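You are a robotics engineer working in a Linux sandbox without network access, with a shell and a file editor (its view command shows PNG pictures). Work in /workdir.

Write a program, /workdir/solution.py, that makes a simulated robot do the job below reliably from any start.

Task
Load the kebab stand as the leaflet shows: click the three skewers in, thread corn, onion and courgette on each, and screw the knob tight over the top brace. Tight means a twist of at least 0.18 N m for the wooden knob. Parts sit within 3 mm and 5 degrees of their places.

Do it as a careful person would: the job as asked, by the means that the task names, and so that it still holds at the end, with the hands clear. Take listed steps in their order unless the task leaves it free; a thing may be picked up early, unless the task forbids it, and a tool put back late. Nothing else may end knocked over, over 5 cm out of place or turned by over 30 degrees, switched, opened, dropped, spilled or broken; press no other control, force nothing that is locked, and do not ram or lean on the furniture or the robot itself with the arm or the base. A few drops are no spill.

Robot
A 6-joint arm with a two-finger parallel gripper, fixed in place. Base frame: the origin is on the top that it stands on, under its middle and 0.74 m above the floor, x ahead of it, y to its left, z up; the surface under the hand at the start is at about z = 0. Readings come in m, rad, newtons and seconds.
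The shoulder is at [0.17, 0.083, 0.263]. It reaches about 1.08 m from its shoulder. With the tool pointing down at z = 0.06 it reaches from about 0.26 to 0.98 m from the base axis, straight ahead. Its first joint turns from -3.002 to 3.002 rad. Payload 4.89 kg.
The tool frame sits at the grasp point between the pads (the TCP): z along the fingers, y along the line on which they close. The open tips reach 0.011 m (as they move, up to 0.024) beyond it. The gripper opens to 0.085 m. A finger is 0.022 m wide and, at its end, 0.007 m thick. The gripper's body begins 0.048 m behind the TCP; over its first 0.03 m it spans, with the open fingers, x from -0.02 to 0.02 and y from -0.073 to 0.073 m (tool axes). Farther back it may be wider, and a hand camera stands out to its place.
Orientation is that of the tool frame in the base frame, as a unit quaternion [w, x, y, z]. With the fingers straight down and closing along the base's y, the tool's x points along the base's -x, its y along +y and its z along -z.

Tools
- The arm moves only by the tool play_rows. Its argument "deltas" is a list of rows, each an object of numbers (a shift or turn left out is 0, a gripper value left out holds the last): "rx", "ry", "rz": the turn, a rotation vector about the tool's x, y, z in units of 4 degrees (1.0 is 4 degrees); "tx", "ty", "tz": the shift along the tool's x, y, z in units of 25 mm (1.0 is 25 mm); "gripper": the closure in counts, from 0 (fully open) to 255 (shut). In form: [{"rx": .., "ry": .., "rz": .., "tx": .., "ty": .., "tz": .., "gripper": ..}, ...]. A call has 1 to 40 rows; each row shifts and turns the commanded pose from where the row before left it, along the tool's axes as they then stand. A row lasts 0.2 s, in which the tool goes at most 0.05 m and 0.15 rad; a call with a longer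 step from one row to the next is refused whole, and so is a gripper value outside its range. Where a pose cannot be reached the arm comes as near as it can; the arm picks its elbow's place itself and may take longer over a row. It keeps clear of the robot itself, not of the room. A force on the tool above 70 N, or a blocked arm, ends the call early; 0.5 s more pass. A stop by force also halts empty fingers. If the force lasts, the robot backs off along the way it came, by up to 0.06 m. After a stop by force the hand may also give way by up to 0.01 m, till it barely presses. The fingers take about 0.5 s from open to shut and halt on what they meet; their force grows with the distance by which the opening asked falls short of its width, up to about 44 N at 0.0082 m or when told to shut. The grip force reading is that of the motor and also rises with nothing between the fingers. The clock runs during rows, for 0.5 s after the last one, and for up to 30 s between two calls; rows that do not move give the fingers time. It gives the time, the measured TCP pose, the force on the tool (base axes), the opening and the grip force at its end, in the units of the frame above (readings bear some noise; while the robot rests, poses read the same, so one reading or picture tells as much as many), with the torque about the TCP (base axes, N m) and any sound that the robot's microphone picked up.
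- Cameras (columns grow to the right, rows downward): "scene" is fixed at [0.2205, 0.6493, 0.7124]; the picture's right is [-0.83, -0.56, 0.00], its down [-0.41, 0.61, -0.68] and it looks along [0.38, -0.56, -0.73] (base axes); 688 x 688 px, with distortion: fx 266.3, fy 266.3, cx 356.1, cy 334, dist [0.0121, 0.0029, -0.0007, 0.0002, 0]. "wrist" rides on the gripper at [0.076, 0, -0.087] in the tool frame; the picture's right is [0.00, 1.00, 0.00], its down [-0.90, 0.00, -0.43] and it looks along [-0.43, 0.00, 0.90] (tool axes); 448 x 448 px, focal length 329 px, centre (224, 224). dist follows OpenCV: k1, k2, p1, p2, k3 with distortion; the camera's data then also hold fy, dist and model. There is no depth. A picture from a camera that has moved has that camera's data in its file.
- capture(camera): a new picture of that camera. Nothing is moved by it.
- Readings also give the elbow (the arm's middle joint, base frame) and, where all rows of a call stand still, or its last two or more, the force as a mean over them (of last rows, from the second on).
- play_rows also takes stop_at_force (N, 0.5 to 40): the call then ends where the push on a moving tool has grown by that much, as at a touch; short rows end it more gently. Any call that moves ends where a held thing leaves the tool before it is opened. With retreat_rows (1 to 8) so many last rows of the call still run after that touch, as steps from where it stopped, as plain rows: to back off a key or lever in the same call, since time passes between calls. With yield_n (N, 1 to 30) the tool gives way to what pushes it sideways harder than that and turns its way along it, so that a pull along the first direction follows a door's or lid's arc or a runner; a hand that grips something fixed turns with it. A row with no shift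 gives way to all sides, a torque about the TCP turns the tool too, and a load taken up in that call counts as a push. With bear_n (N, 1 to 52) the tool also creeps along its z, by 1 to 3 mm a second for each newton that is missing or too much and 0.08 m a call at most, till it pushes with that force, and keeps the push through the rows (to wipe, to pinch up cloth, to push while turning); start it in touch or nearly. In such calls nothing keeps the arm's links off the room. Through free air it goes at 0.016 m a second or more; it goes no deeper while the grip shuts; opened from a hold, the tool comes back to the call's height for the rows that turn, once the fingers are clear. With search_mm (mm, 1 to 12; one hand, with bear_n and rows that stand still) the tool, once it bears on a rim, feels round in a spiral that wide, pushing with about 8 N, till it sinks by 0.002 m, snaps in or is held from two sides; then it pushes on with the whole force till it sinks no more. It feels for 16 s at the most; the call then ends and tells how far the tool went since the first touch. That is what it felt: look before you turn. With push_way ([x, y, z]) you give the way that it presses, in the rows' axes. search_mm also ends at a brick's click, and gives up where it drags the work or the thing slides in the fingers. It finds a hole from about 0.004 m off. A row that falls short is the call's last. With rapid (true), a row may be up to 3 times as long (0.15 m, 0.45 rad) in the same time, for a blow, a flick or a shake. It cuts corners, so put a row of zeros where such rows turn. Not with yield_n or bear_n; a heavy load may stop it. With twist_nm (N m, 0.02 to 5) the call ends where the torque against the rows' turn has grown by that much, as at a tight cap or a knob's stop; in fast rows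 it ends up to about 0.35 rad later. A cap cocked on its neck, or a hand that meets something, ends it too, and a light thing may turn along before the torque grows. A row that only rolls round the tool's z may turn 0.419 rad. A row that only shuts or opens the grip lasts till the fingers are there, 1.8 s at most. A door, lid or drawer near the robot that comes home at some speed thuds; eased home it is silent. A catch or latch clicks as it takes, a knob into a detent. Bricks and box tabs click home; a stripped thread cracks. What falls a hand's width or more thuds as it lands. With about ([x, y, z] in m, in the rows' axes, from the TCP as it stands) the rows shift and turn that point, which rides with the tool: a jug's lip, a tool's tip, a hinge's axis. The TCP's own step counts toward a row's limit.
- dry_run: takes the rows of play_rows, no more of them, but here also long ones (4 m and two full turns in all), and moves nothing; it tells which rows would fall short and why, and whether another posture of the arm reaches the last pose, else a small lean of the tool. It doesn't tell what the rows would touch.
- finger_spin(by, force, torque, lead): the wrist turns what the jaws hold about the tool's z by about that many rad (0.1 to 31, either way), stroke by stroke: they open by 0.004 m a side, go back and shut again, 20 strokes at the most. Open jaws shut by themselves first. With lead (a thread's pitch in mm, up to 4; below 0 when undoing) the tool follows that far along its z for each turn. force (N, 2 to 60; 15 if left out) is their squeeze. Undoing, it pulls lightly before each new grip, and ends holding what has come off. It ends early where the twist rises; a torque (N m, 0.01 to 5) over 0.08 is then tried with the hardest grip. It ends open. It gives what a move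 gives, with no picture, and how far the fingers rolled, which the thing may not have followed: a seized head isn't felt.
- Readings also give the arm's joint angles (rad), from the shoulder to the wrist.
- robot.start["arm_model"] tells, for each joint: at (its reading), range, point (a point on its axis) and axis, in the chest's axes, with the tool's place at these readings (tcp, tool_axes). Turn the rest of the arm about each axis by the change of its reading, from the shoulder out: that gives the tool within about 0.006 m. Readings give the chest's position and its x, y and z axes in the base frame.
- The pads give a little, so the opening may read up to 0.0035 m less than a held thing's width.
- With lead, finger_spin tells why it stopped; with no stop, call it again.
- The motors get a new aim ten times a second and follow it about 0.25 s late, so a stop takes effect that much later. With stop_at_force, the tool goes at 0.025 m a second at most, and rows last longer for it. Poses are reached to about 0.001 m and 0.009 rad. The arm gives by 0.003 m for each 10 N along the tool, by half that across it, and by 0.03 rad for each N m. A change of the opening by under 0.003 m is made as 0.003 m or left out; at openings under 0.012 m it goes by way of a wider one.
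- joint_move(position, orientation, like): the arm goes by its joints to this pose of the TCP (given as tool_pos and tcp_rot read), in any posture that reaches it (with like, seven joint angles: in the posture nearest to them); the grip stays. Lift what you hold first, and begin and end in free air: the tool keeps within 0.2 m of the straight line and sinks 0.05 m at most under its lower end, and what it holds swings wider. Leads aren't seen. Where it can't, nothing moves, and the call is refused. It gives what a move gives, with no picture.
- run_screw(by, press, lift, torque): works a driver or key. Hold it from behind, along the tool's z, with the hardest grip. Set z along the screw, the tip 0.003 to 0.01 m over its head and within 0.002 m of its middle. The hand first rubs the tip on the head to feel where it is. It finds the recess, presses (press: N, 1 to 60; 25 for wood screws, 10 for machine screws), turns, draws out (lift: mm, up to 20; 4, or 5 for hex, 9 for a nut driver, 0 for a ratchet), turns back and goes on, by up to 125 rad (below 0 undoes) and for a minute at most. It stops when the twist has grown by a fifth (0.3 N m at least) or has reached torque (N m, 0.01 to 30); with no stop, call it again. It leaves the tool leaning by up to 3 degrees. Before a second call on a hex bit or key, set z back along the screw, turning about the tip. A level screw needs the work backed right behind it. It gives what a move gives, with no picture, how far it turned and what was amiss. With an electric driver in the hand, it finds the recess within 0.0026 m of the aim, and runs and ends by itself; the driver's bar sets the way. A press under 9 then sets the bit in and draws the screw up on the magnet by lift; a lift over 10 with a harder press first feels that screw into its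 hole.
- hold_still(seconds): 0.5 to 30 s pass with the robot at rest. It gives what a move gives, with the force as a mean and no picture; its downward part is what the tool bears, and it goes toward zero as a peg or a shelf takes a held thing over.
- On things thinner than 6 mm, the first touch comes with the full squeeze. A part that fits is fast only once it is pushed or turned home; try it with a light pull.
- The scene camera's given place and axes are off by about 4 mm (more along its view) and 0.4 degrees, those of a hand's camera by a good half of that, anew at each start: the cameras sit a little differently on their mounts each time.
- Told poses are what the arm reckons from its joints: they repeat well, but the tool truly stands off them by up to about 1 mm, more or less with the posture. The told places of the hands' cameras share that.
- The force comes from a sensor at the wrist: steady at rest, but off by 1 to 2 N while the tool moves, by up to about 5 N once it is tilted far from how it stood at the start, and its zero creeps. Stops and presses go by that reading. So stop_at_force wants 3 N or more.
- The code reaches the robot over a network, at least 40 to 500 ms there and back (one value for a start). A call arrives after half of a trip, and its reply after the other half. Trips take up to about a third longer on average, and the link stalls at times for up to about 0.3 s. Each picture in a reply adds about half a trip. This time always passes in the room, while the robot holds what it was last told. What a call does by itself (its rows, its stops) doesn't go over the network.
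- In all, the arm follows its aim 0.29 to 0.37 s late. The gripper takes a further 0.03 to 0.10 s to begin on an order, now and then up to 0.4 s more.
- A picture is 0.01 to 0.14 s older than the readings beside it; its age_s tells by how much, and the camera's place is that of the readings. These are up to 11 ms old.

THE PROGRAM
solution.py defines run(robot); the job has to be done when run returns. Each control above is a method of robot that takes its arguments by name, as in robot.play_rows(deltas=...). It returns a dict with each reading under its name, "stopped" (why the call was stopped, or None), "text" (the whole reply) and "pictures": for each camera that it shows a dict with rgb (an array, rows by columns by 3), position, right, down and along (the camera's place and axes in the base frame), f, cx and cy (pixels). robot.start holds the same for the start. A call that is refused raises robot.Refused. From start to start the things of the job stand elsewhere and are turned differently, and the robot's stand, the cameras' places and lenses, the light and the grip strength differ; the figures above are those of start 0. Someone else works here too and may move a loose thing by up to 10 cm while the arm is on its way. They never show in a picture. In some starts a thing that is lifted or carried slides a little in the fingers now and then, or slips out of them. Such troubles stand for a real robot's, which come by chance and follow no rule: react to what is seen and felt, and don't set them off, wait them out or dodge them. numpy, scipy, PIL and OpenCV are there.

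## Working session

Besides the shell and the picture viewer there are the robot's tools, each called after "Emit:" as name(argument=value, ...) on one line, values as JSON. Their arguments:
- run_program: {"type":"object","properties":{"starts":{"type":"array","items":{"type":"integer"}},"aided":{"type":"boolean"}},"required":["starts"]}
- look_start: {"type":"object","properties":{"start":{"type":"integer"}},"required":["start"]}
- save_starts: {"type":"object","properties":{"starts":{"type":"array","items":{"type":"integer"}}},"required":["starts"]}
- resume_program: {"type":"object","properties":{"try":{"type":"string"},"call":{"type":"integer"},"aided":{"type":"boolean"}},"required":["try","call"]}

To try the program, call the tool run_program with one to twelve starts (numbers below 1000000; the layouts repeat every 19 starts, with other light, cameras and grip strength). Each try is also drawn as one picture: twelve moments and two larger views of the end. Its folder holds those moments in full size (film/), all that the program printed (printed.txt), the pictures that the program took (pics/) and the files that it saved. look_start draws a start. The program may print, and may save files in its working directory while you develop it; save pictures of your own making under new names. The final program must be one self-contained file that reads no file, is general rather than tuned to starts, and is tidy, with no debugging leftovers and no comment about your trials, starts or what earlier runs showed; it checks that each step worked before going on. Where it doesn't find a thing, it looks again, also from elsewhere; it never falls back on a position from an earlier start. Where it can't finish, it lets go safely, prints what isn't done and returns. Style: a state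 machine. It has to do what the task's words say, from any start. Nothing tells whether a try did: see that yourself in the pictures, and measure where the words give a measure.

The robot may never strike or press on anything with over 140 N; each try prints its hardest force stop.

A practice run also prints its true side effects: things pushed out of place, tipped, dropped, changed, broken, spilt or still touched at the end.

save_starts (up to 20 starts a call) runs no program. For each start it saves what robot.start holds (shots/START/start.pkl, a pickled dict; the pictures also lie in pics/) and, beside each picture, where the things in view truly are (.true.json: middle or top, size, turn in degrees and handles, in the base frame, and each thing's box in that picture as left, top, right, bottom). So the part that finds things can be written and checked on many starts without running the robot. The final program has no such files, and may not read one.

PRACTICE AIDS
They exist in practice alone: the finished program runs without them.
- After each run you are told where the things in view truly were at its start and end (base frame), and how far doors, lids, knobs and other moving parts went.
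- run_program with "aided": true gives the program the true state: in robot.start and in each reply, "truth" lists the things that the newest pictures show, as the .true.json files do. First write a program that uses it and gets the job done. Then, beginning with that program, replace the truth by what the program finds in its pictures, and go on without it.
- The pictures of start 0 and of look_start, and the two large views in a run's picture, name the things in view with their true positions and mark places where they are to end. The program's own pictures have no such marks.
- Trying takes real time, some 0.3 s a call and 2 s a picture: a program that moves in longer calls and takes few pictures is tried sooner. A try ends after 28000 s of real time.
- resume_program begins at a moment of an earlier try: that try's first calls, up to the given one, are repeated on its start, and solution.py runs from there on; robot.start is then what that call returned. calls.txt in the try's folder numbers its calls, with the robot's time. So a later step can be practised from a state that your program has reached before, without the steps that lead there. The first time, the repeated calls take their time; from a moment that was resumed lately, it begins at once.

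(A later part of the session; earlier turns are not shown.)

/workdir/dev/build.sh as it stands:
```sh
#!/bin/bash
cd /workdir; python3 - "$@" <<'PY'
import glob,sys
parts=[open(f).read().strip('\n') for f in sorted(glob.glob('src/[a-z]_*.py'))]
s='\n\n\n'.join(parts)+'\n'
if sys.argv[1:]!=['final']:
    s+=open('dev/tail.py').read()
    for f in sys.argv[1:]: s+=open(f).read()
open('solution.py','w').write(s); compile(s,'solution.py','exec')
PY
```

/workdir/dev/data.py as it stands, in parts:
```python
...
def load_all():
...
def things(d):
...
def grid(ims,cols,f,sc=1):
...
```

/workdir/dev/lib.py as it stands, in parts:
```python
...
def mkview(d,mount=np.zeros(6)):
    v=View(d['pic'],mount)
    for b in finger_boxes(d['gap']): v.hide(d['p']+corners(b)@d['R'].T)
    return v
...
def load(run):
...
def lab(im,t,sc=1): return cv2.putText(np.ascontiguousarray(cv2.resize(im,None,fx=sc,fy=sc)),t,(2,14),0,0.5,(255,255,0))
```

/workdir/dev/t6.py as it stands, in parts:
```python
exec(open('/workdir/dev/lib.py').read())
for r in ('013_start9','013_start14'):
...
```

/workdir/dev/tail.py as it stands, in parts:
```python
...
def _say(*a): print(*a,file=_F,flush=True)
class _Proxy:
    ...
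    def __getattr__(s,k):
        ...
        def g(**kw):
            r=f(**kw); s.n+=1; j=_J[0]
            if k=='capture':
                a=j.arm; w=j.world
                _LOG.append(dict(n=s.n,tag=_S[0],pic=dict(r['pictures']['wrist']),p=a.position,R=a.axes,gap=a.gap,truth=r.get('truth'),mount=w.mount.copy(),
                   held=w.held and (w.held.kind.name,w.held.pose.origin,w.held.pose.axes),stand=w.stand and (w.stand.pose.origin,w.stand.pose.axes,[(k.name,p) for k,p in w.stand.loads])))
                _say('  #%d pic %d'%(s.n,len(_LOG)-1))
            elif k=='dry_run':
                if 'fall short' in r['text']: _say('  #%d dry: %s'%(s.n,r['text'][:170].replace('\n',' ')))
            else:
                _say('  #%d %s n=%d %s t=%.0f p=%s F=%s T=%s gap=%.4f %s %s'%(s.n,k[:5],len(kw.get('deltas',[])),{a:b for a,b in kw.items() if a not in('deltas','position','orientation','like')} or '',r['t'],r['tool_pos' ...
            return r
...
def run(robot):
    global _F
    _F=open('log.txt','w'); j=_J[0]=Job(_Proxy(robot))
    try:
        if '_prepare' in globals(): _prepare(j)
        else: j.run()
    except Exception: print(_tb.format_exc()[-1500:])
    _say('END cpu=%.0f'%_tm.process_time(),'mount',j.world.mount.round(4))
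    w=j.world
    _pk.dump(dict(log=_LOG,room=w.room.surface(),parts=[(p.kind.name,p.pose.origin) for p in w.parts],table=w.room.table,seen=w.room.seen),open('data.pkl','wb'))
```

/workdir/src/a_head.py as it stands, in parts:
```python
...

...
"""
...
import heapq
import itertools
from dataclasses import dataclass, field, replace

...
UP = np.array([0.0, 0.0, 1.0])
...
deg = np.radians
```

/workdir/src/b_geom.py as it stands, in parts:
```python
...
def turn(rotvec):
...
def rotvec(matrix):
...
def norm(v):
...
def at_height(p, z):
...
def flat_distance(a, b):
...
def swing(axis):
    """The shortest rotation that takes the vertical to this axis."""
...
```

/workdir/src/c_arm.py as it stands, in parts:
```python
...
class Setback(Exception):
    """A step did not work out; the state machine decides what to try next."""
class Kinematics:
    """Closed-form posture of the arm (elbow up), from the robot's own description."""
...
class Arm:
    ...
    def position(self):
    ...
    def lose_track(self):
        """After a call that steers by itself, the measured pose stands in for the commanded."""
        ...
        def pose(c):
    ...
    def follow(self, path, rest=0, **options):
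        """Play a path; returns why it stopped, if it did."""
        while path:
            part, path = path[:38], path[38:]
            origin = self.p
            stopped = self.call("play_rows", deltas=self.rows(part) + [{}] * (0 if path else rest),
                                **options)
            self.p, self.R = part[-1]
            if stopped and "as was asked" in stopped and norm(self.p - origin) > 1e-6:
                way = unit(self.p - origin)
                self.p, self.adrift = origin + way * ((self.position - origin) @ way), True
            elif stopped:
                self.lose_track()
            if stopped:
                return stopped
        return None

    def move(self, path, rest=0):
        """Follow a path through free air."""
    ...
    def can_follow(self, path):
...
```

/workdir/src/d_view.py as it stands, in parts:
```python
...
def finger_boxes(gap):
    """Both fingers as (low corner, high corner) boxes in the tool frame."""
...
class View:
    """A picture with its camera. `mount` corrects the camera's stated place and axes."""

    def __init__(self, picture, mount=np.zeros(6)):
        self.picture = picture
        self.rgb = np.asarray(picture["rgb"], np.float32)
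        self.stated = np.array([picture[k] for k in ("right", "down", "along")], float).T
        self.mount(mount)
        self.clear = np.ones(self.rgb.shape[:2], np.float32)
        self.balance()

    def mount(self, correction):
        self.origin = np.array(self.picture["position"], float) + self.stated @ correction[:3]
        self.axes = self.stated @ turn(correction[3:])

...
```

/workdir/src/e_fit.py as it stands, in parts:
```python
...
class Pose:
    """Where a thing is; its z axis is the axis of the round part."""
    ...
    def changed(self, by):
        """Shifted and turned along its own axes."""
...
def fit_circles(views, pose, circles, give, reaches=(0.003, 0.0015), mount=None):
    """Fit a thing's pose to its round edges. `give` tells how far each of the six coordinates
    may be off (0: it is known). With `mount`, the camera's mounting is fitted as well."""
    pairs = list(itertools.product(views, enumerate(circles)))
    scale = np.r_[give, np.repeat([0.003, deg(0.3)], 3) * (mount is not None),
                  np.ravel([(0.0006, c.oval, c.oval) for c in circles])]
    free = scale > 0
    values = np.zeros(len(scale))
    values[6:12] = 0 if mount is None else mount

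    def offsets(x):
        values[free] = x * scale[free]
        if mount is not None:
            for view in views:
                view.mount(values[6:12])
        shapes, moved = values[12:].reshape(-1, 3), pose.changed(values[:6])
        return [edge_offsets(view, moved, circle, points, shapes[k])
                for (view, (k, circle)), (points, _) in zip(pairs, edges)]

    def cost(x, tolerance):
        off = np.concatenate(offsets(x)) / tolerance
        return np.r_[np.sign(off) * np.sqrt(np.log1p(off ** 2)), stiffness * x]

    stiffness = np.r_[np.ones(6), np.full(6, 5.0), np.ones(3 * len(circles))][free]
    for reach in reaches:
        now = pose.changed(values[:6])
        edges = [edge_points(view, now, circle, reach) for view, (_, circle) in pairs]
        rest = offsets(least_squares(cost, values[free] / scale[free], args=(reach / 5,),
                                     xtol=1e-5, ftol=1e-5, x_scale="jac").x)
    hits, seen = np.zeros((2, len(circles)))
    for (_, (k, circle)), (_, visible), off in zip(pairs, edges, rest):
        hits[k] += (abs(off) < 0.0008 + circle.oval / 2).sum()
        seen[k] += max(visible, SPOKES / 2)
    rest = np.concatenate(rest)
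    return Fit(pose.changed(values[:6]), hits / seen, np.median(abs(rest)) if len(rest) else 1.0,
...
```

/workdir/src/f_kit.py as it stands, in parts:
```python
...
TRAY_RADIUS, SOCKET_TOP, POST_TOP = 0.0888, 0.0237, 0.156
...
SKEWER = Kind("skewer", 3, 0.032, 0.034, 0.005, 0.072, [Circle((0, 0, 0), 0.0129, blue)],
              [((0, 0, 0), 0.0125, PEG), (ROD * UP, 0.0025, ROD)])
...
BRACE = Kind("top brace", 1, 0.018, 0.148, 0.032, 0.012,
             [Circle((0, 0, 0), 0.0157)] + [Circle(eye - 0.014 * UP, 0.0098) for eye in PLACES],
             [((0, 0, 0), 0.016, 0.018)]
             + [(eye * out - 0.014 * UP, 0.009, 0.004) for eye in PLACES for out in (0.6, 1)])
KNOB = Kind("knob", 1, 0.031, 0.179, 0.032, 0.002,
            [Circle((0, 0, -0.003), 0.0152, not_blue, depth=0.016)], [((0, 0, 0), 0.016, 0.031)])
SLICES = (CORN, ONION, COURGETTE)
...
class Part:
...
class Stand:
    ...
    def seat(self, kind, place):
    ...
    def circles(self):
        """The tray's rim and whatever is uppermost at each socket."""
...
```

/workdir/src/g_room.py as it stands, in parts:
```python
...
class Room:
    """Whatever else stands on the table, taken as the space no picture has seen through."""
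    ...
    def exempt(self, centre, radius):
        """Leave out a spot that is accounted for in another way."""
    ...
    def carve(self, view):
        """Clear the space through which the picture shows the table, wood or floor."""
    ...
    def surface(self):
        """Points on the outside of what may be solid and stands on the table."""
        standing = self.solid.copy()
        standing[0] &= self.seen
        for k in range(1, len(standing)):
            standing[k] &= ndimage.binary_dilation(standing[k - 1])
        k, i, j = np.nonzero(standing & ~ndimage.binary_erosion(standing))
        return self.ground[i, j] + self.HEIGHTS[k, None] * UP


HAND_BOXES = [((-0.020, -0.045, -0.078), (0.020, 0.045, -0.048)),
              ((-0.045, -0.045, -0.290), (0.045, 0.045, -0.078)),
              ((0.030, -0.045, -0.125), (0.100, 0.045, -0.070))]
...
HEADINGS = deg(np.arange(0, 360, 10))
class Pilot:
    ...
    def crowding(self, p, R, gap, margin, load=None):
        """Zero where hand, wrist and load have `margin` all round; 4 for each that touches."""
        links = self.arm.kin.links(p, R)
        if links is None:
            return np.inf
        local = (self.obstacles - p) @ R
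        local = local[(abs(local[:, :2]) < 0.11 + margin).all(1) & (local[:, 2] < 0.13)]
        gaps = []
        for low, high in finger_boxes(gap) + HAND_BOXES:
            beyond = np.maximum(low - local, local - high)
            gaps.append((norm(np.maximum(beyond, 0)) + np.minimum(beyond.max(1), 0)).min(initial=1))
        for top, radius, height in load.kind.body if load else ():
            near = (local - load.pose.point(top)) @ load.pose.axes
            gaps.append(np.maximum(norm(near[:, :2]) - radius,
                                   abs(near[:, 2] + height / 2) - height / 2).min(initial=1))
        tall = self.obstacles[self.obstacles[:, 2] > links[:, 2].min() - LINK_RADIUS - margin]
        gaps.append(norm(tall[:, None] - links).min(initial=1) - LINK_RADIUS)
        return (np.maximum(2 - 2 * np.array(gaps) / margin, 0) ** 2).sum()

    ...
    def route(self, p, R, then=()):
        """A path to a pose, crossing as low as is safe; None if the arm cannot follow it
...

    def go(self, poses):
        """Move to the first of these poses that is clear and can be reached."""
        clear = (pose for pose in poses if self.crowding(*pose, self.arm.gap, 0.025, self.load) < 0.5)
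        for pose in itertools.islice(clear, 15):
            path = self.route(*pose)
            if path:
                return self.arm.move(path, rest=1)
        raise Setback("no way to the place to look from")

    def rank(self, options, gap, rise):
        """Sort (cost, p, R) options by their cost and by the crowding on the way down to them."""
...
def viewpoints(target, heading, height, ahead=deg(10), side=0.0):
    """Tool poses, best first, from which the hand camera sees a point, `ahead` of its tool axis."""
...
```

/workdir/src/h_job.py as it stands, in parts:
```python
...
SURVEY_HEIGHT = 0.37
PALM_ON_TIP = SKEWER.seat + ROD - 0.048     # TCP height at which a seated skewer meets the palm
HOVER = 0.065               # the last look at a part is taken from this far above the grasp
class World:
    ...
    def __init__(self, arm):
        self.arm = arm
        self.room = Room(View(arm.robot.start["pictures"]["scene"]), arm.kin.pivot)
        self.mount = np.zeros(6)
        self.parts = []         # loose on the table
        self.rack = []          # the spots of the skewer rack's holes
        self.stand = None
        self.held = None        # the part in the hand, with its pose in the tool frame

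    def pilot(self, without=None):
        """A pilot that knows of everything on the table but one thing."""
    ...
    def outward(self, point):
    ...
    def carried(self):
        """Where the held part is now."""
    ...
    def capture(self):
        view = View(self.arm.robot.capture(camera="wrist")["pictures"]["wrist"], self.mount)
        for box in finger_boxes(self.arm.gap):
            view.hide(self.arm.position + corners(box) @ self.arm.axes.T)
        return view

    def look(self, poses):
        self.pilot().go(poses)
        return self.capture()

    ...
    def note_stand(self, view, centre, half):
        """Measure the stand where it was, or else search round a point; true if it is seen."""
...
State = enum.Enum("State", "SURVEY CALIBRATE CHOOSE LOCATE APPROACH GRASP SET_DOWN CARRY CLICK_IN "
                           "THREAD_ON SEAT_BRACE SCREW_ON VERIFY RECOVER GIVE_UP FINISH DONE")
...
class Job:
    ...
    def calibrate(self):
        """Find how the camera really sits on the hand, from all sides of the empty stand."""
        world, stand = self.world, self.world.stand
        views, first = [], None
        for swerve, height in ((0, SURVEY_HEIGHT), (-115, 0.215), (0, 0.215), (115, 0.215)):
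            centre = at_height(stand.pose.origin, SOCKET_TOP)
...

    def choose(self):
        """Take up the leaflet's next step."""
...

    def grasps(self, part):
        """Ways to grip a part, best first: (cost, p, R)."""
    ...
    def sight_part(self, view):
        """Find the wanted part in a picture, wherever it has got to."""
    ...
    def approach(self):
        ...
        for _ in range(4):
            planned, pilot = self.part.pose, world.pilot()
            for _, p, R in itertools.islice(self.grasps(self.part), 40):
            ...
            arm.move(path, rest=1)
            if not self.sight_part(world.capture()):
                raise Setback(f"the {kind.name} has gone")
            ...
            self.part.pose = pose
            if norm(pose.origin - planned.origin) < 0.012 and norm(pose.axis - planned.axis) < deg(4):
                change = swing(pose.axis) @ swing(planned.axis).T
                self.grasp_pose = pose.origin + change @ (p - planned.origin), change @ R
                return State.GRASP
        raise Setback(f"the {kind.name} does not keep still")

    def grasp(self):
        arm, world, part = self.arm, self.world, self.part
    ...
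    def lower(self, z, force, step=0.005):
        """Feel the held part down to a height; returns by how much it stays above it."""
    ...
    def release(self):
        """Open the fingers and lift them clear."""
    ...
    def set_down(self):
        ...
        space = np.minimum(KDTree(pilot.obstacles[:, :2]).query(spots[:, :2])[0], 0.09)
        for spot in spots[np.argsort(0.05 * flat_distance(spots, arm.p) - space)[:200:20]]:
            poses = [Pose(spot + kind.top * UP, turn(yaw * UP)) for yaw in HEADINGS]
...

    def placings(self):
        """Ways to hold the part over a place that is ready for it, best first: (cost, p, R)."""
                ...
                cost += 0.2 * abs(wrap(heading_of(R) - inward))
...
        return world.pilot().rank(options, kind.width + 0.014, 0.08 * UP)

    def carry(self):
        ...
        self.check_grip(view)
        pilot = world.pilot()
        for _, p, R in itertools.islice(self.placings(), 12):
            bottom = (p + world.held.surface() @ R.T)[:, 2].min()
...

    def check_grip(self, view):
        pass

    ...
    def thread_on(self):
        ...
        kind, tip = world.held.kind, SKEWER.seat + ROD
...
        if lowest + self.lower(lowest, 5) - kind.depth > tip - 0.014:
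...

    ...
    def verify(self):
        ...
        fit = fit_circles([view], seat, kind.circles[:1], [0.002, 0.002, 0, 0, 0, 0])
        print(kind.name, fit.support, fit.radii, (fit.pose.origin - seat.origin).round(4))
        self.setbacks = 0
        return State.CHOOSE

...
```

```bash
cd /workdir && python3 - <<'EOF'
s=open('src/d_view.py').read()
s=s.replace('''    """A picture with its camera. `mount` corrects the camera's stated place and axes."""

    def __init__(self, picture, mount=np.zeros(6)):
        self.picture = picture
''','''    """A picture with its camera, whose stated pose is corrected by `mount` along its own axes
    and by `bias` along the base's."""

    def __init__(self, picture, mount=np.zeros(6), bias=np.zeros(3)):
        self.picture, self.bias = picture, bias
''')
s=s.replace('''self.origin = np.array(self.picture["position"], float) + self.stated @ correction[:3]''','''self.origin = self.picture["position"] - self.bias + self.stated @ correction[:3]''')
open('src/d_view.py','w').write(s)
s=open('src/h_job.py').read()
s=s.replace('''        self.mount = np.zeros(6)
''','''        self.mount, self.bias = np.zeros(6), np.zeros(3)
        self.camera_places = []     # as stated, from the TCP, each with the tool's axes
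''')
s=s.replace('''        view = View(self.arm.robot.capture(camera="wrist")["pictures"]["wrist"], self.mount)
''','''        picture = self.arm.robot.capture(camera="wrist")["pictures"]["wrist"]
        self.camera_places.append((picture["position"] - self.arm.position, self.arm.axes))
        view = View(picture, self.mount, self.bias)
''')
s=s.replace('''    def look(self, poses):''','''    def calibrate(self, views):
        """Fit the camera's mounting to views of the empty stand from several sides, after taking
        out the share of its stated place that does not turn with the tool."""
        places, axes = zip(*self.camera_places)
        terms = np.vstack([np.hstack([R, np.eye(3)[:, :2]]) for R in axes])
        self.bias = np.r_[np.linalg.lstsq(terms, np.ravel(places), rcond=None)[0][3:], 0]
        for view in views:
            view.bias = self.bias
        fit = fit_circles(views, self.stand.pose, self.stand.circles(), [0.01, 0.01, 0, 0, 0, 0.1],
                          (0.008, 0.003, 0.0015), self.mount)
        if fit.support[1:].mean() < 0.8:
            raise Setback("the pictures of the stand disagree")
        self.mount, self.stand.pose = fit.mount, fit.pose

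    def look(self, poses):''')
a=s.index("        views, first = [], None"); b=s.index("    def choose(self)")
s=s[:a]+'''        views = []
        for swerve, height in ((0, SURVEY_HEIGHT), (-115, 0.215), (0, 0.215), (115, 0.215)):
            centre = at_height(stand.pose.origin, SOCKET_TOP)
            views.append(world.look(viewpoints(centre, world.outward(centre) + deg(swerve), height)))
            if not world.note_stand(views[-1], centre, 0.25):
                raise Setback("the stand is not where it was")
        world.calibrate(views)
        self.calibrated = True
        return State.CHOOSE

'''+s[b:]
open('src/h_job.py','w').write(s)
s=open('src/e_fit.py').read()
s=s.replace('''        now = pose.changed(values[:6])
        edges =''','''        now = pose.changed(values[:6])
        edges =''')
s=s.replace('''    values[6:12] = 0 if mount is None else mount
''','''    if mount is not None:
        values[6:12] = mount
        for view in views:
            view.mount(mount)
''')
open('src/e_fit.py','w').write(s)
s=open('src/g_room.py').read()
s=s.replace('''        gaps = []
        for low, high in finger_boxes(gap) + HAND_BOXES:
            beyond = np.maximum(low - local, local - high)
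            gaps.append((norm(np.maximum(beyond, 0)) + np.minimum(beyond.max(1), 0)).min(initial=1))
''','''        gaps = []
        for low, high in finger_boxes(gap) + HAND_BOXES:
            beyond = np.maximum(low - local, local - high)
            beyond = beyond[(beyond < margin).all(1)]
            gaps.append((norm(np.maximum(beyond, 0)) + np.minimum(beyond.max(1), 0)).min(initial=1))
''')
s=s.replace("        local = (self.obstacles - p) @ R\n","        points = self.obstacles[self.obstacles[:, 2] > p[2] - 0.16]\n        local = (points - p) @ R\n")
s=s.replace("tall = self.obstacles[self.obstacles[:, 2] >","tall = points[points[:, 2] >")
open('src/g_room.py','w').write(s)
s=open('dev/tail.py').read()
s=s.replace("mount=w.mount.copy(),","mount=w.mount.copy(),bias=w.bias.copy(),").replace("j.world.mount.round(4))","j.world.mount.round(4),j.world.bias.round(4))")
open('dev/tail.py','w').write(s)
s=open('dev/lib.py').read()
s=s.replace("View(d['pic'],mount)","View(d['pic'],mount,d.get('bias',np.zeros(3)))")
open('dev/lib.py','w').write(s)
EOF
dev/build.sh
```

```text
(no output)
```

Emit:
run_program(starts=[9,14], aided=true)

```text
start 9: the program ran to its end; ended at 253 s after 143 calls; force stops 0; side effects: kb corn1 is still touched; picture: runs/014_start9/film.png
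truly, at the start (base frame, m): kebab stand middle [0.581, -0.28, 0.078], turned 177.0 degrees; corn wheel middle [0.343, -0.275, 0.023], turned 149.0 degrees; corn wheel middle [0.32, -0.027, 0.015], turned -129.0 degrees; corn wheel middle [0.563, -0.084, 0.015], turned -54.0 degrees; onion slice middle [0.236, -0.2, 0.018], turned 62.0 degrees; onion slice middle [0.525, -0.421, 0.012], turned -25.0 degrees; onion slice middle [0.434, -0.087, 0.012], turned 64.0 degrees; courgette slice middle [0.226, -0.32, 0.018], turned 123.0 degrees; courgette slice middle [0.447, -0.272, 0.022], turned -116.0 degrees; courgette slice middle [0.403, -0.387, 0.022], turned -138.0 degrees; top brace middle [0.788, -0.166, 0.009], turned 39.0 degrees; steel skewer middle [0.76, -0.3, 0.078], turned 176.0 degrees; steel skewer middle [0.756, -0.354, 0.078], turned 176.0 degrees; steel skewer middle [0.752, -0.409, 0.078], turned 176.0 degrees; wooden knob middle [0.67, -0.089, 0.016], turned 89.0 degrees; vegetable board middle [0.353, -0.28, 0.004], turned 180.0 degrees
truly, at the end (base frame, m): kebab stand middle [0.582, -0.28, 0.078], turned 177.0 degrees; corn wheel middle [0.343, -0.275, 0.023], turned 149.0 degrees; corn wheel middle [0.319, -0.026, 0.055], turned -130.0 degrees; corn wheel middle [0.627, -0.309, 0.049], turned 125.0 degrees; onion slice middle [0.525, -0.421, 0.012], turned -25.0 degrees; onion slice middle [0.434, -0.087, 0.012], turned 64.0 degrees; courgette slice middle [0.226, -0.32, 0.018], turned 123.0 degrees; courgette slice middle [0.447, -0.272, 0.022], turned -116.0 degrees; courgette slice middle [0.403, -0.387, 0.022], turned -138.0 degrees; top brace middle [0.788, -0.166, 0.009], turned 39.0 degrees; steel skewer middle [0.585, -0.227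, 0.08], turned 102.0 degrees; steel skewer middle [0.627, -0.309, 0.08], turned 23.0 degrees; steel skewer middle [0.535, -0.304, 0.08], turned 132.0 degrees; wooden knob middle [0.67, -0.089, 0.016], turned 89.0 degrees; chorizo sausage middle [0.118, -0.175, 0.02], turned -85.0 degrees; vegetable board middle [0.353, -0.28, 0.004], turned 180.0 degrees
skewer [0.90625] [0.01283488] [-0.0001  0.0001  0.    ]
skewer [1.] [0.01274755] [ 0.0001 -0.0001  0.    ]
skewer [0.796875] [0.01282952] [0.0005 0.0003 0.    ]
corn wheel [0.953125] [0.01357647] [-0. -0.  0.]
grasp: a move did not arrive: it fell short
Not done: corn wheel, corn wheel, onion slice, onion slice, onion slice, courgette slice, courgette slice, courgette slice, top brace, knob

start 14: the program ran to its end; ended at 338 s after 148 calls; force stops 0; side effects: none; picture: runs/014_start14/film.png
truly, at the start (base frame, m): kebab stand middle [0.214, 0.589, 0.078], turned 89.0 degrees; corn wheel middle [0.424, 0.293, 0.015], turned -57.0 degrees; corn wheel middle [0.382, 0.648, 0.015], turned -106.0 degrees; corn wheel middle [0.412, 0.565, 0.015], turned 133.0 degrees; onion slice middle [0.273, 0.456, 0.02], turned -26.0 degrees; onion slice middle [0.226, 0.209, 0.012], turned 88.0 degrees; onion slice middle [0.369, 0.16, 0.012], turned 79.0 degrees; courgette slice middle [0.144, 0.362, 0.022], turned 120.0 degrees; courgette slice middle [0.284, 0.371, 0.022], turned 73.0 degrees; courgette slice middle [0.347, 0.453, 0.022], turned 114.0 degrees; top brace middle [0.109, 0.807, 0.009], turned -158.0 degrees; steel skewer middle [0.306, 0.762, 0.078], turned -106.0 degrees; steel skewer middle [0.358, 0.747, 0.078], turned -106.0 degrees; steel skewer middle [0.411, 0.732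, 0.078], turned -106.0 degrees; wooden knob middle [0.299, 0.832, 0.016], turned 135.0 degrees; vegetable board middle [0.25, 0.361, 0.004], turned -93.0 degrees
truly, at the end (base frame, m): kebab stand middle [0.214, 0.588, 0.078], turned 89.0 degrees; corn wheel middle [0.267, 0.588, 0.049], turned 176.0 degrees; corn wheel middle [0.412, 0.565, 0.015], turned 133.0 degrees; onion slice middle [0.273, 0.456, 0.02], turned -26.0 degrees; onion slice middle [0.226, 0.209, 0.012], turned 88.0 degrees; courgette slice middle [0.144, 0.362, 0.022], turned 120.0 degrees; courgette slice middle [0.347, 0.453, 0.022], turned 114.0 degrees; top brace middle [0.109, 0.807, 0.009], turned -158.0 degrees; steel skewer middle [0.267, 0.588, 0.08], turned 84.0 degrees; steel skewer middle [0.188, 0.635, 0.08], turned 164.0 degrees; steel skewer middle [0.187, 0.543, 0.08], turned 6.0 degrees; wooden knob middle [0.299, 0.832, 0.016], turned 135.0 degrees; skewer block middle [0.358, 0.747, 0.012], turned -107.0 degrees; leaflet middle [0.564, 0.555, 0.133], turned -90.0 degrees; vegetable board middle [0.25, 0.361, 0.004], turned -93.0 degrees
skewer [0.953125] [0.01293667] [-0.0002  0.0001  0.    ]
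skewer [1.] [0.01287941] [ 0.0001 -0.0001  0.    ]
skewer [0.90625] [0.01288312] [0.0003 0.0004 0.    ]
corn wheel [0.90625] [0.01353804] [-0.0007  0.0003  0.    ]
approach: the corn wheel is out of reach
Not done: corn wheel, corn wheel, onion slice, onion slice, onion slice, courgette slice, courgette slice, courgette slice, top brace, knob
```

```bash
cd /workdir && grep -v "pic" runs/014_start9/log.txt | tail -14 | cut -c1-215; echo; grep -v pic runs/014_start14/log.txt | tail -50| cut -c1-215 | awk 'NR<14||NR>42'
cat > dev/room.py <<'EOF'
exec(open('/workdir/dev/lib.py').read())
ims=[]
for r in sys.argv[1:]:
    D=load(r); P=D['room']; n=221
    H=np.zeros((n,n)); i=np.round((P[:,0]-0.06+1.1)/0.01).astype(int); j=np.round((P[:,1]+1.1)/0.01).astype(int); np.maximum.at(H,(i,j),P[:,2])
    im=cv2.applyColorMap(np.uint8(H/0.29*255),cv2.COLORMAP_JET)[...,::-1].copy(); im[H==0]=(40+50*D['table']+60*D['seen'])[H==0][:,None]
    im=cv2.resize(im,None,fx=4,fy=4,interpolation=cv2.INTER_NEAREST)
    for nm,o in D['parts']: cv2.circle(im,(int((o[1]+1.105)*400),int((o[0]-0.06+1.105)*400)),8,(255,0,255),2)
    I,J=np.nonzero(D['table']); ims.append(lab(im[max(0,I.min()*4-40):I.max()*4+40,max(0,J.min()*4-40):J.max()*4+40],r))
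grid(ims,min(3,len(ims)),'/workdir/dev/v.png')
EOF
python3 dev/room.py 014_start9 014_start14
```

```text
APPROACH cpu=29 ('corn wheel', [0.3199, -0.0282, 0.034], np.float64(2.0))
  #134 play_ n=1  t=237 p=[0.2666, -0.0108, 0.2577] F=[-0.7, 0.2, 0.8] T=[-0.03, -0.09, 0.0] gap=0.0622  
  #135 dry: would fall short: row 7 (row 7: the arm would meet the robot's body; short by 0.057 m and 0.0 rad; no clear posture reaches the last pose from here; it does with the tool
  #136 dry: would fall short: row 9 (row 9: the arm would meet the robot's body; short by 0.057 m and 0.0 rad; no clear posture reaches the last pose from here; it does with the tool
  #138 play_ n=27  t=245 p=[0.3209, -0.0296, 0.1031] F=[-1.1, -0.2, 0.2] T=[0.03, -0.13, -0.02] gap=0.0622  
GRASP cpu=31 ('corn wheel', [0.3199, -0.0273, 0.03], np.float64(0.0))
  #140 play_ n=1  t=247 p=[0.3208, -0.0288, 0.0789] F=[-1.0, 0.1, 0.8] T=[-0.03, -0.16, 0.0] gap=0.0622  
  #141 play_ n=9 {'stop_at_force': 8} t=250 p=[0.3205, -0.0281, 0.0413] F=[-0.8, -0.2, 0.3] T=[0.03, -0.11, -0.01] gap=0.0622  
  #142 play_ n=1  t=251 p=[0.3206, -0.0282, 0.0413] F=[-0.7, 0.1, 0.1] T=[-0.01, -0.08, -0.02] gap=0.0414  
  #143 play_ n=4  t=253 p=[0.3204, -0.028, 0.0813] F=[-0.3, -0.4, -0.2] T=[0.05, -0.03, -0.02] gap=0.0414  
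  SETBACK a move did not arrive: it fell short
RECOVER cpu=31 ('corn wheel', [0.3199, -0.0273, 0.03], np.float64(0.0))
GIVE_UP cpu=31 ('corn wheel', [0.3199, -0.0273, 0.03], np.float64(0.0))
END cpu=31 mount [ 0.0003  0.0001 -0.0016  0.0015  0.0008  0.0004] [0.0011 0.0005 0.    ]

  #100 play_ n=1  t=183 p=[0.4088, 0.7349, 0.1655] F=[-0.9, -0.5, 0.4] T=[0.07, -0.13, 0.05] gap=0.0227  
  #101 play_ n=12 {'stop_at_force': 8} t=187 p=[0.4085, 0.7341, 0.1051] F=[-0.6, 0.1, 0.5] T=[-0.01, -0.08, 0.03] gap=0.0227  
  #102 play_ n=1  t=188 p=[0.4085, 0.7341, 0.1052] F=[-0.7, 0.0, 0.7] T=[-0.01, -0.09, 0.02] gap=0.0048  
  #103 play_ n=4  t=190 p=[0.4092, 0.7336, 0.1458] F=[-0.7, 0.3, -0.8] T=[-0.06, -0.12, 0.02] gap=0.0048  
CARRY cpu=32 ('skewer', [0.4107, 0.7324, 0.032], np.float64(0.0))
  #105 play_ n=19  t=195 p=[0.2299, 0.6147, 0.2833] F=[0.2, -0.1, -0.3] T=[0.02, 0.01, 0.0] gap=0.0048  
  #108 play_ n=4  t=198 p=[0.1842, 0.539, 0.2679] F=[0.1, -1.5, 0.9] T=[0.16, 0.05, 0.03] gap=0.0048  
CLICK_IN cpu=32 ('skewer', [0.4107, 0.7324, 0.032], np.float64(0.0))
  #109 play_ n=4  t=200 p=[0.1845, 0.5391, 0.1306] F=[0.3, -1.3, 0.2] T=[0.16, 0.06, 0.05] gap=0.0048  
  #110 play_ n=10 {'stop_at_force': 8} t=203 p=[0.1847, 0.5391, 0.1085] F=[-0.5, -0.9, 2.2] T=[0.08, -0.03, 0.01] gap=0.0048  stopped in row 10: the force on the tool changed by as much as was asked; the commanded p
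  #111 play_ n=1  t=204 p=[0.1847, 0.539, 0.1084] F=[-0.2, -1.0, 1.1] T=[0.08, 0.0, 0.02] gap=0.0200  
  #112 play_ n=2  t=206 p=[0.1861, 0.5412, 0.1094] F=[0.3, 0.2, -0.3] T=[-0.02, 0.03, 0.0] gap=0.0200  
  #113 play_ n=1  t=207 p=[0.1861, 0.5411, 0.1095] F=[0.1, -0.1, 0.0] T=[0.0, 0.0, 0.0] gap=0.0048  
LOCATE cpu=91 ('corn wheel', [0.411, 0.5681, 0.034], np.float64(2.8))
  #146 play_ n=33  t=336 p=[0.3162, 0.6328, 0.2988] F=[-1.1, -1.5, 1.3] T=[0.15, -0.05, 0.14] gap=0.0576  
APPROACH cpu=100 ('corn wheel', [0.4087, 0.5655, 0.034], np.float64(2.3))
  #148 play_ n=1  t=338 p=[0.3161, 0.6328, 0.2987] F=[-1.4, -1.6, 1.5] T=[0.17, -0.06, 0.15] gap=0.0616  
  SETBACK the corn wheel is out of reach
RECOVER cpu=114 ('corn wheel', [0.4087, 0.5655, 0.034], np.float64(0.0))
GIVE_UP cpu=114 ('corn wheel', [0.4087, 0.5655, 0.034], np.float64(0.0))
END cpu=114 mount [-0.0001  0.0016  0.     -0.003  -0.0027 -0.0012] [-0.0016  0.0007  0.    ]
```

View /workdir/dev/v.png

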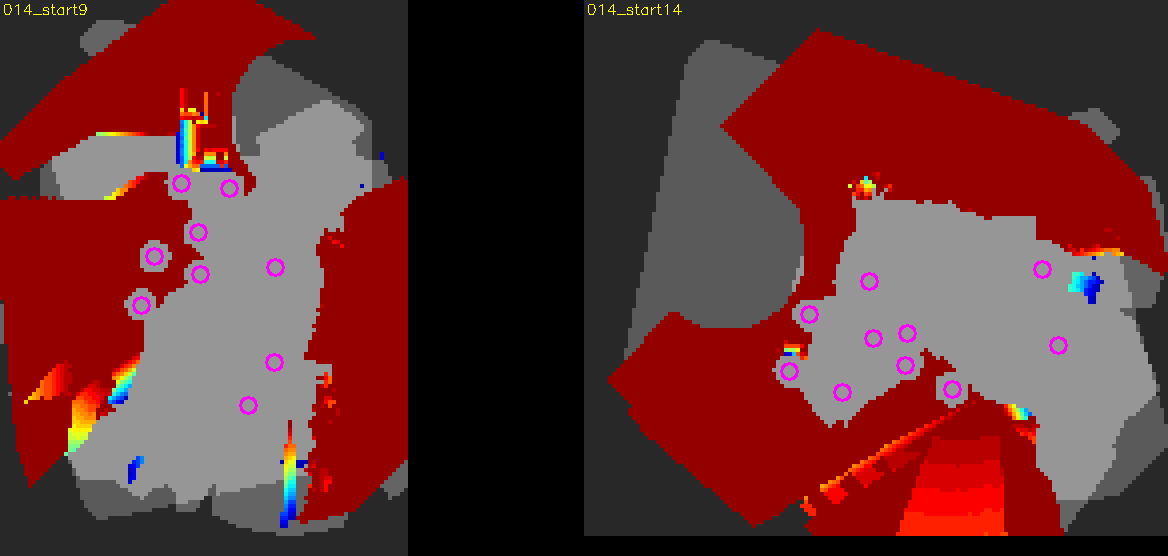

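```bash
cd /workdir && python3 - <<'EOF'
s=open('src/g_room.py').read()
s=s.replace('''        standing = self.solid.copy()
        standing[0] &= self.seen
        for k in range(1, len(standing)):
            standing[k] &= ndimage.binary_dilation(standing[k - 1])
        k, i, j = np.nonzero(standing & ~ndimage.binary_erosion(standing))
''','''        standing = np.logical_and.accumulate(self.solid & self.seen)
        k, i, j = np.nonzero(standing & ~ndimage.binary_erosion(standing, border_value=0))
''')
open('src/g_room.py','w').write(s)
EOF
cat > dev/t7.py <<'EOF'
exec(open('/workdir/dev/lib.py').read())
A=load_all(); ims=[]
for s in (0,2,5,6,9,12,14,15):
    st=pickle.load(open('shots/%d/start.pkl'%s,'rb')); k=Kinematics(st); room=Room(View(st['pictures']['scene']),k.pivot); T={}
    for d in A[s][:15]:
        v=mkview(d); room.carve(v)
        for t in things(d): T[t['name'],tuple(np.round(t['centre'],1))]=t
    for t in T.values():
        if t['name'] in('corn wheel','onion slice','courgette slice','wooden knob','steel skewer'): room.exempt(t['centre'],0.04)
        if t['name'] in('kebab stand','top brace'): room.exempt(t['centre'],0.108)
    P=room.surface(); n=221
    H=np.zeros((n,n)); i=np.round((P[:,0]-0.06+1.1)/0.01).astype(int); j=np.round((P[:,1]+1.1)/0.01).astype(int); np.maximum.at(H,(i,j),P[:,2])
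    im=cv2.applyColorMap(np.uint8(H/0.29*255),cv2.COLORMAP_JET)[...,::-1].copy(); im[H==0]=(40+50*room.table+60*room.seen)[H==0][:,None]
    im=cv2.resize(im,None,fx=3,fy=3,interpolation=cv2.INTER_NEAREST); px=lambda o:(int((o[1]+1.105)*300),int((o[0]-0.06+1.105)*300))
    for t in T.values():
        c=np.array(t['centre']); R=turn(deg(t['yaw'])*UP); b=[c+R@(np.array(t['size'])/2*[a,b,0]) for a,b in((1,1),(1,-1),(-1,-1),(-1,1))]
        cv2.polylines(im,[np.array([px(o) for o in b])],True,(255,255,255) if 'eaflet' in t['name'] else (255,0,255))
    I,J=np.nonzero(room.table); ims.append(lab(im[max(0,I.min()*3-20):I.max()*3+20,max(0,J.min()*3-20):J.max()*3+20],str(s)))
grid(ims,4,'/workdir/dev/v.png')
EOF
python3 dev/t7.py; grep -h "short by" runs/0*/printed.txt | head -3 | cut -c1-420
```

```text
{'stopped': None, 'text': "would fall short: row 8, 9 (row 8: the arm would meet the robot's body; short by 0.03 m and 0.0 rad; no clear posture reaches the last pose from here; it does with the tool turned by [-0.192, 0.192, 0.0] rad about the base axes)", 'would fall short': "row 8, 9 (row 8: the arm would meet the robot's body; short by 0.03 m and 0.0 rad; no clear posture reaches the last pose from here; it does 
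{'stopped': None, 'text': 'would fall short: row 10, 11, 12 (row 10: joint 3 at its end (1 is at the shoulder); short by 0.011 m and 0.0 rad; no clear posture reaches the last pose from here)', 'would fall short': 'row 10, 11, 12 (row 10: joint 3 at its end (1 is at the shoulder); short by 0.011 m and 0.0 rad; no clear posture reaches the last pose from here)', 'pictures': {}} 17 0.1806333065032959
[0.32, -0.027] 0 0 9 would fall short: row 8, 9 (row 8: the arm would meet the robot's body; short by 0.035 m and 0.0 rad; no clear posture reaches the last pose from here; it does with the tool turned by [-0.157, 0.209, 0.0] rad about the base axes)
```

View /workdir/dev/v.png

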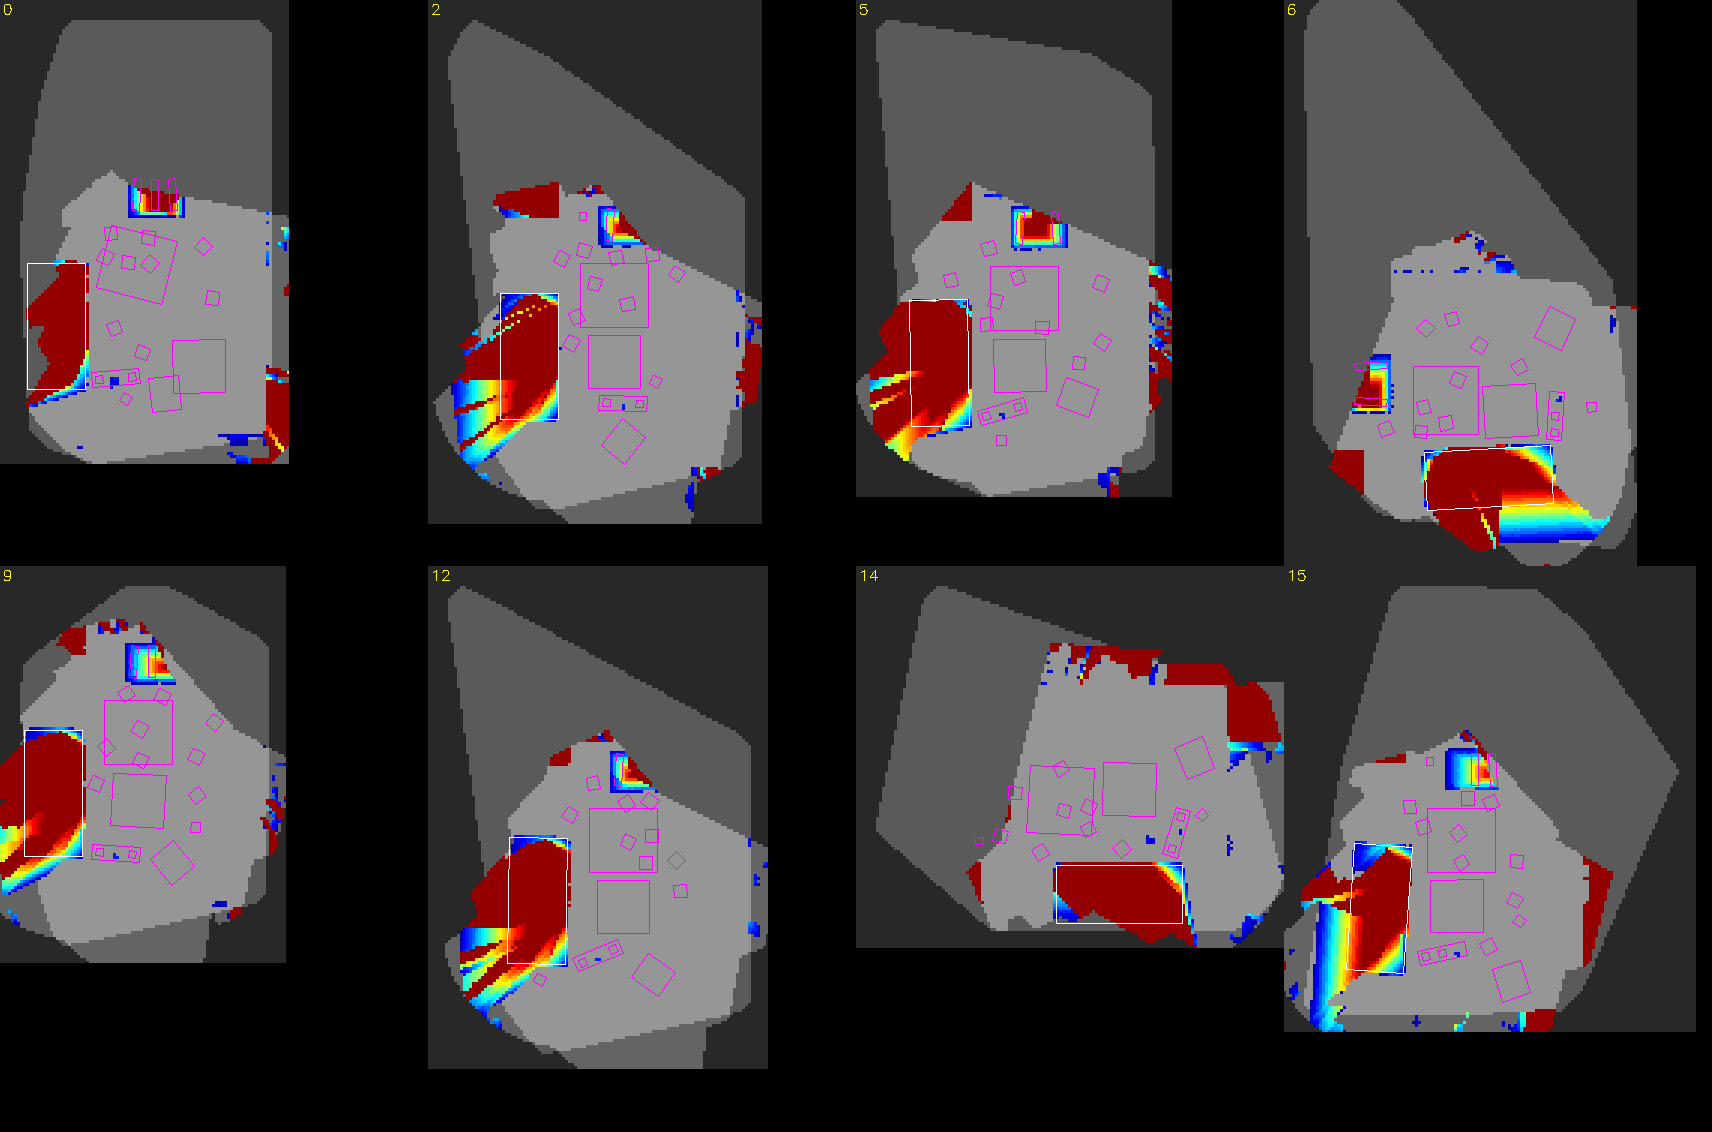

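```bash
cd /workdir && python3 - <<'EOF'
s=open('src/g_room.py').read()
s=s.replace('''        k, i, j = np.nonzero(standing & ~ndimage.binary_erosion(standing, border_value=0))
''','''        blobs, _ = ndimage.label(ndimage.binary_opening(standing[0], iterations=2))
        large = (np.bincount(blobs.ravel())[blobs] > 400) & (blobs > 0)
        standing[self.HEIGHTS > 0.04] &= large      # only a leaflet is both large and tall
        k, i, j = np.nonzero(standing & ~ndimage.binary_erosion(standing))
''')
s=s.replace('''    def go(self, poses):''','''    def reach(self, options, rise):
        """Move to `rise` above the first of the ranked options that the arm can go down to."""
        refused = []
        for _, p, R in options:
            if sum(norm(R[:, 2] - way) < 0.07 for way in refused) < 2:
                path = self.route(p + rise(p, R), R, then=[(p - 0.004 * UP, R)])
                if path:
                    self.arm.move(path, rest=1)
                    return p, R
                refused.append(R[:, 2])
            if len(refused) > 40:
                break
        raise Setback("the place is out of reach")

    def go(self, poses):''')
s=s.replace("p + rise(p, R), R","p + rise, R")
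open('src/g_room.py','w').write(s)
s=open('src/c_arm.py').read()
s=s.replace('''            self.p, self.R = part[-1]
''','''            self.p, self.R = part[-1]
            if not stopped and re.search("out of reach|short by", self.reading["text"]):
                self.lose_track()
                raise Setback("a pose was out of reach")
''')
open('src/c_arm.py','w').write(s)
s=open('src/h_job.py').read()
a=s.index("            planned, pilot = self.part.pose, world.pilot()"); b=s.index("            if not self.sight_part(world.capture()):")
s=s[:a]+'''            planned = self.part.pose
            p, R = world.pilot().reach(self.grasps(self.part), HOVER * planned.axis)
'''+s[b:]
s=s.replace('''            if norm(pose.origin - planned.origin) < 0.012 and norm(pose.axis - planned.axis) < deg(4):
                change = swing(pose.axis) @ swing(planned.axis).T
                self.grasp_pose = pose.origin + change @ (p - planned.origin), change @ R
                return State.GRASP
''','''            change = swing(pose.axis) @ swing(planned.axis).T
            self.grasp_pose = pose.origin + change @ (p - planned.origin), change @ R
            if (norm(pose.origin - planned.origin) < 0.012 and norm(pose.axis - planned.axis) < deg(4)
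                    and arm.can_follow([self.grasp_pose])):
                return State.GRASP
''')
a=s.index("        pilot = world.pilot()\n        for _, p, R in itertools.islice(self.placings(), 12):"); b=s.index("    def check_grip")
s=s[:a]+'''        rise = POST_TOP + 0.012 + kind.depth - self.lowest(kind)
        world.pilot().reach(self.placings(), rise * UP)
        return {SKEWER: State.CLICK_IN, BRACE: State.SEAT_BRACE,
                KNOB: State.SCREW_ON}.get(kind, State.THREAD_ON)

    def lowest(self, kind):
        """How far down the hand can bring a part before a skewer's point meets the palm."""
        return max(kind.seat, PALM_ON_TIP + 0.005 - kind.grip) if kind in SLICES else kind.seat

'''+s[b:]
s=s.replace("options.append((cost, at_height(p, max(p[2], PALM_ON_TIP + 0.005)), R))","options.append((cost, p + (self.lowest(kind) - kind.seat) * UP, R))")
s=s.replace("lowest = max(kind.seat + 0.001, world.carried().origin[2] - arm.position[2] + PALM_ON_TIP + 0.005)","lowest = self.lowest(kind) + 0.001")
a=s.index("        for spot in spots[np.argsort("); b=s.index("    def placings")
s=s[:a]+'''        spot = spots[np.argmax(space - 0.05 * flat_distance(spots, arm.p))]
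        poses = (Pose(spot + kind.top * UP, turn(yaw * UP)) for yaw in HEADINGS)
        options = [(norm(rotvec(arm.R.T @ R)) / 5, p, R) for p, R in map(self.tool_pose, poses)]
        pilot.reach(pilot.rank(options, kind.width + 0.014, HOVER * UP), 0.02 * UP)
        self.lower(kind.top - 0.003, 4, 0.003)
        self.part = Part(kind, Pose(spot + kind.top * UP))
        world.parts.append(self.part)
        self.release()
        return State.LOCATE

'''+s[b:]
s=s.replace("        print(kind.name, fit.support, fit.radii, (fit.pose.origin - seat.origin).round(4))\n","        _say(kind.name, fit.support, fit.radii, (fit.pose.origin - seat.origin).round(4))\n")
open('src/h_job.py','w').write(s)
s=open('dev/tail.py').read()
s=s.replace("(r['stopped'] or '')[:150]))","(r['stopped'] or '').replace('the force on the tool changed by as much as was asked','FORCE')[:110].split('; the commanded')[0]))\n                for ln in r['text'].splitlines():\n                    if re.search('short|reach|felt|rolled|stroke',ln): _say('     >',ln[:300])")
open('dev/tail.py','w').write(s)
EOF
sed -i 's/^import itertools/import itertools\nimport re/' src/a_head.py; dev/build.sh
```

```text
(no output)
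```

Emit:
run_program(starts=[9,14], aided=true)

```text
start 9: the program ran to its end; ended at 330 s after 213 calls; force stops 0; side effects: none; picture: runs/015_start9/film.png
truly, at the start (base frame, m): kebab stand middle [0.581, -0.28, 0.078], turned 177.0 degrees; corn wheel middle [0.343, -0.275, 0.023], turned 149.0 degrees; corn wheel middle [0.32, -0.027, 0.015], turned -129.0 degrees; corn wheel middle [0.563, -0.084, 0.015], turned -54.0 degrees; onion slice middle [0.236, -0.2, 0.018], turned 62.0 degrees; onion slice middle [0.525, -0.421, 0.012], turned -25.0 degrees; onion slice middle [0.434, -0.087, 0.012], turned 64.0 degrees; courgette slice middle [0.226, -0.32, 0.018], turned 123.0 degrees; courgette slice middle [0.447, -0.272, 0.022], turned -116.0 degrees; courgette slice middle [0.403, -0.387, 0.022], turned -138.0 degrees; top brace middle [0.788, -0.166, 0.009], turned 39.0 degrees; steel skewer middle [0.76, -0.3, 0.078], turned 176.0 degrees; steel skewer middle [0.756, -0.354, 0.078], turned 176.0 degrees; steel skewer middle [0.752, -0.409, 0.078], turned 176.0 degrees; wooden knob middle [0.67, -0.089, 0.016], turned 89.0 degrees; vegetable board middle [0.353, -0.28, 0.004], turned 180.0 degrees
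truly, at the end (base frame, m): kebab stand middle [0.581, -0.279, 0.078], turned 177.0 degrees; corn wheel middle [0.584, -0.226, 0.049], turned 87.0 degrees; corn wheel middle [0.534, -0.303, 0.049], turned -81.0 degrees; corn wheel middle [0.626, -0.308, 0.049], turned 118.0 degrees; onion slice middle [0.236, -0.2, 0.018], turned 62.0 degrees; onion slice middle [0.525, -0.421, 0.012], turned -25.0 degrees; onion slice middle [0.626, -0.309, 0.076], turned -131.0 degrees; courgette slice middle [0.226, -0.32, 0.018], turned 123.0 degrees; courgette slice middle [0.447, -0.272, 0.022], turned -116.0 degrees; courgette slice middle [0.403, -0.387, 0.022], turned -138.0 degrees; top brace middle [0.788, -0.166, 0.009], turned 39.0 degrees; steel skewer middle [0.584, -0.226, 0.08], turned 102.0 degrees; steel skewer middle [0.626, -0.308, 0.08], turned 23.0 degrees; steel skewer middle [0.534, -0.303, 0.08], turned -81.0 degrees; wooden knob middle [0.67, -0.089, 0.016], turned 89.0 degrees; chorizo sausage middle [0.118, -0.175, 0.02], turned -85.0 degrees
approach: the onion slice has gone
Not done: onion slice, onion slice, courgette slice, courgette slice, courgette slice, top brace, knob

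start 14: the program ran to its end; ended at 351 s after 217 calls; force stops 0; side effects: kb onion2 is still touched; picture: runs/015_start14/film.png
truly, at the start (base frame, m): kebab stand middle [0.214, 0.589, 0.078], turned 89.0 degrees; corn wheel middle [0.424, 0.293, 0.015], turned -57.0 degrees; corn wheel middle [0.382, 0.648, 0.015], turned -106.0 degrees; corn wheel middle [0.412, 0.565, 0.015], turned 133.0 degrees; onion slice middle [0.273, 0.456, 0.02], turned -26.0 degrees; onion slice middle [0.226, 0.209, 0.012], turned 88.0 degrees; onion slice middle [0.369, 0.16, 0.012], turned 79.0 degrees; courgette slice middle [0.144, 0.362, 0.022], turned 120.0 degrees; courgette slice middle [0.284, 0.371, 0.022], turned 73.0 degrees; courgette slice middle [0.347, 0.453, 0.022], turned 114.0 degrees; top brace middle [0.109, 0.807, 0.009], turned -158.0 degrees; steel skewer middle [0.306, 0.762, 0.078], turned -106.0 degrees; steel skewer middle [0.358, 0.747, 0.078], turned -106.0 degrees; steel skewer middle [0.411, 0.732, 0.078], turned -106.0 degrees; wooden knob middle [0.299, 0.832, 0.016], turned 135.0 degrees; vegetable board middle [0.25, 0.361, 0.004], turned -93.0 degrees
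truly, at the end (base frame, m): kebab stand middle [0.214, 0.589, 0.078], turned 89.0 degrees; corn wheel middle [0.267, 0.587, 0.049], turned 79.0 degrees; corn wheel middle [0.189, 0.636, 0.049], turned -174.0 degrees; corn wheel middle [0.187, 0.543, 0.049], turned -166.0 degrees; onion slice middle [0.273, 0.456, 0.02], turned -26.0 degrees; onion slice middle [0.226, 0.209, 0.012], turned 88.0 degrees; onion slice middle [0.268, 0.588, 0.155], turned -132.0 degrees; courgette slice middle [0.144, 0.362, 0.022], turned 120.0 degrees; courgette slice middle [0.284, 0.371, 0.022], turned 73.0 degrees; courgette slice middle [0.347, 0.453, 0.022], turned 114.0 degrees; top brace middle [0.109, 0.807, 0.009], turned -158.0 degrees; steel skewer middle [0.189, 0.635, 0.08], turned 125.0 degrees; steel skewer middle [0.267, 0.588, 0.08], turned 44.0 degrees; steel skewer middle [0.187, 0.543, 0.08], turned -47.0 degrees; wooden knob middle [0.299, 0.832, 0.016], turned 135.0 degrees; skewer block middle [0.359, 0.747, 0.012], turned -106.0 degrees
thread_on: the onion slice did not go onto its skewer
Not done: onion slice, onion slice, onion slice, courgette slice, courgette slice, courgette slice, top brace, knob
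```

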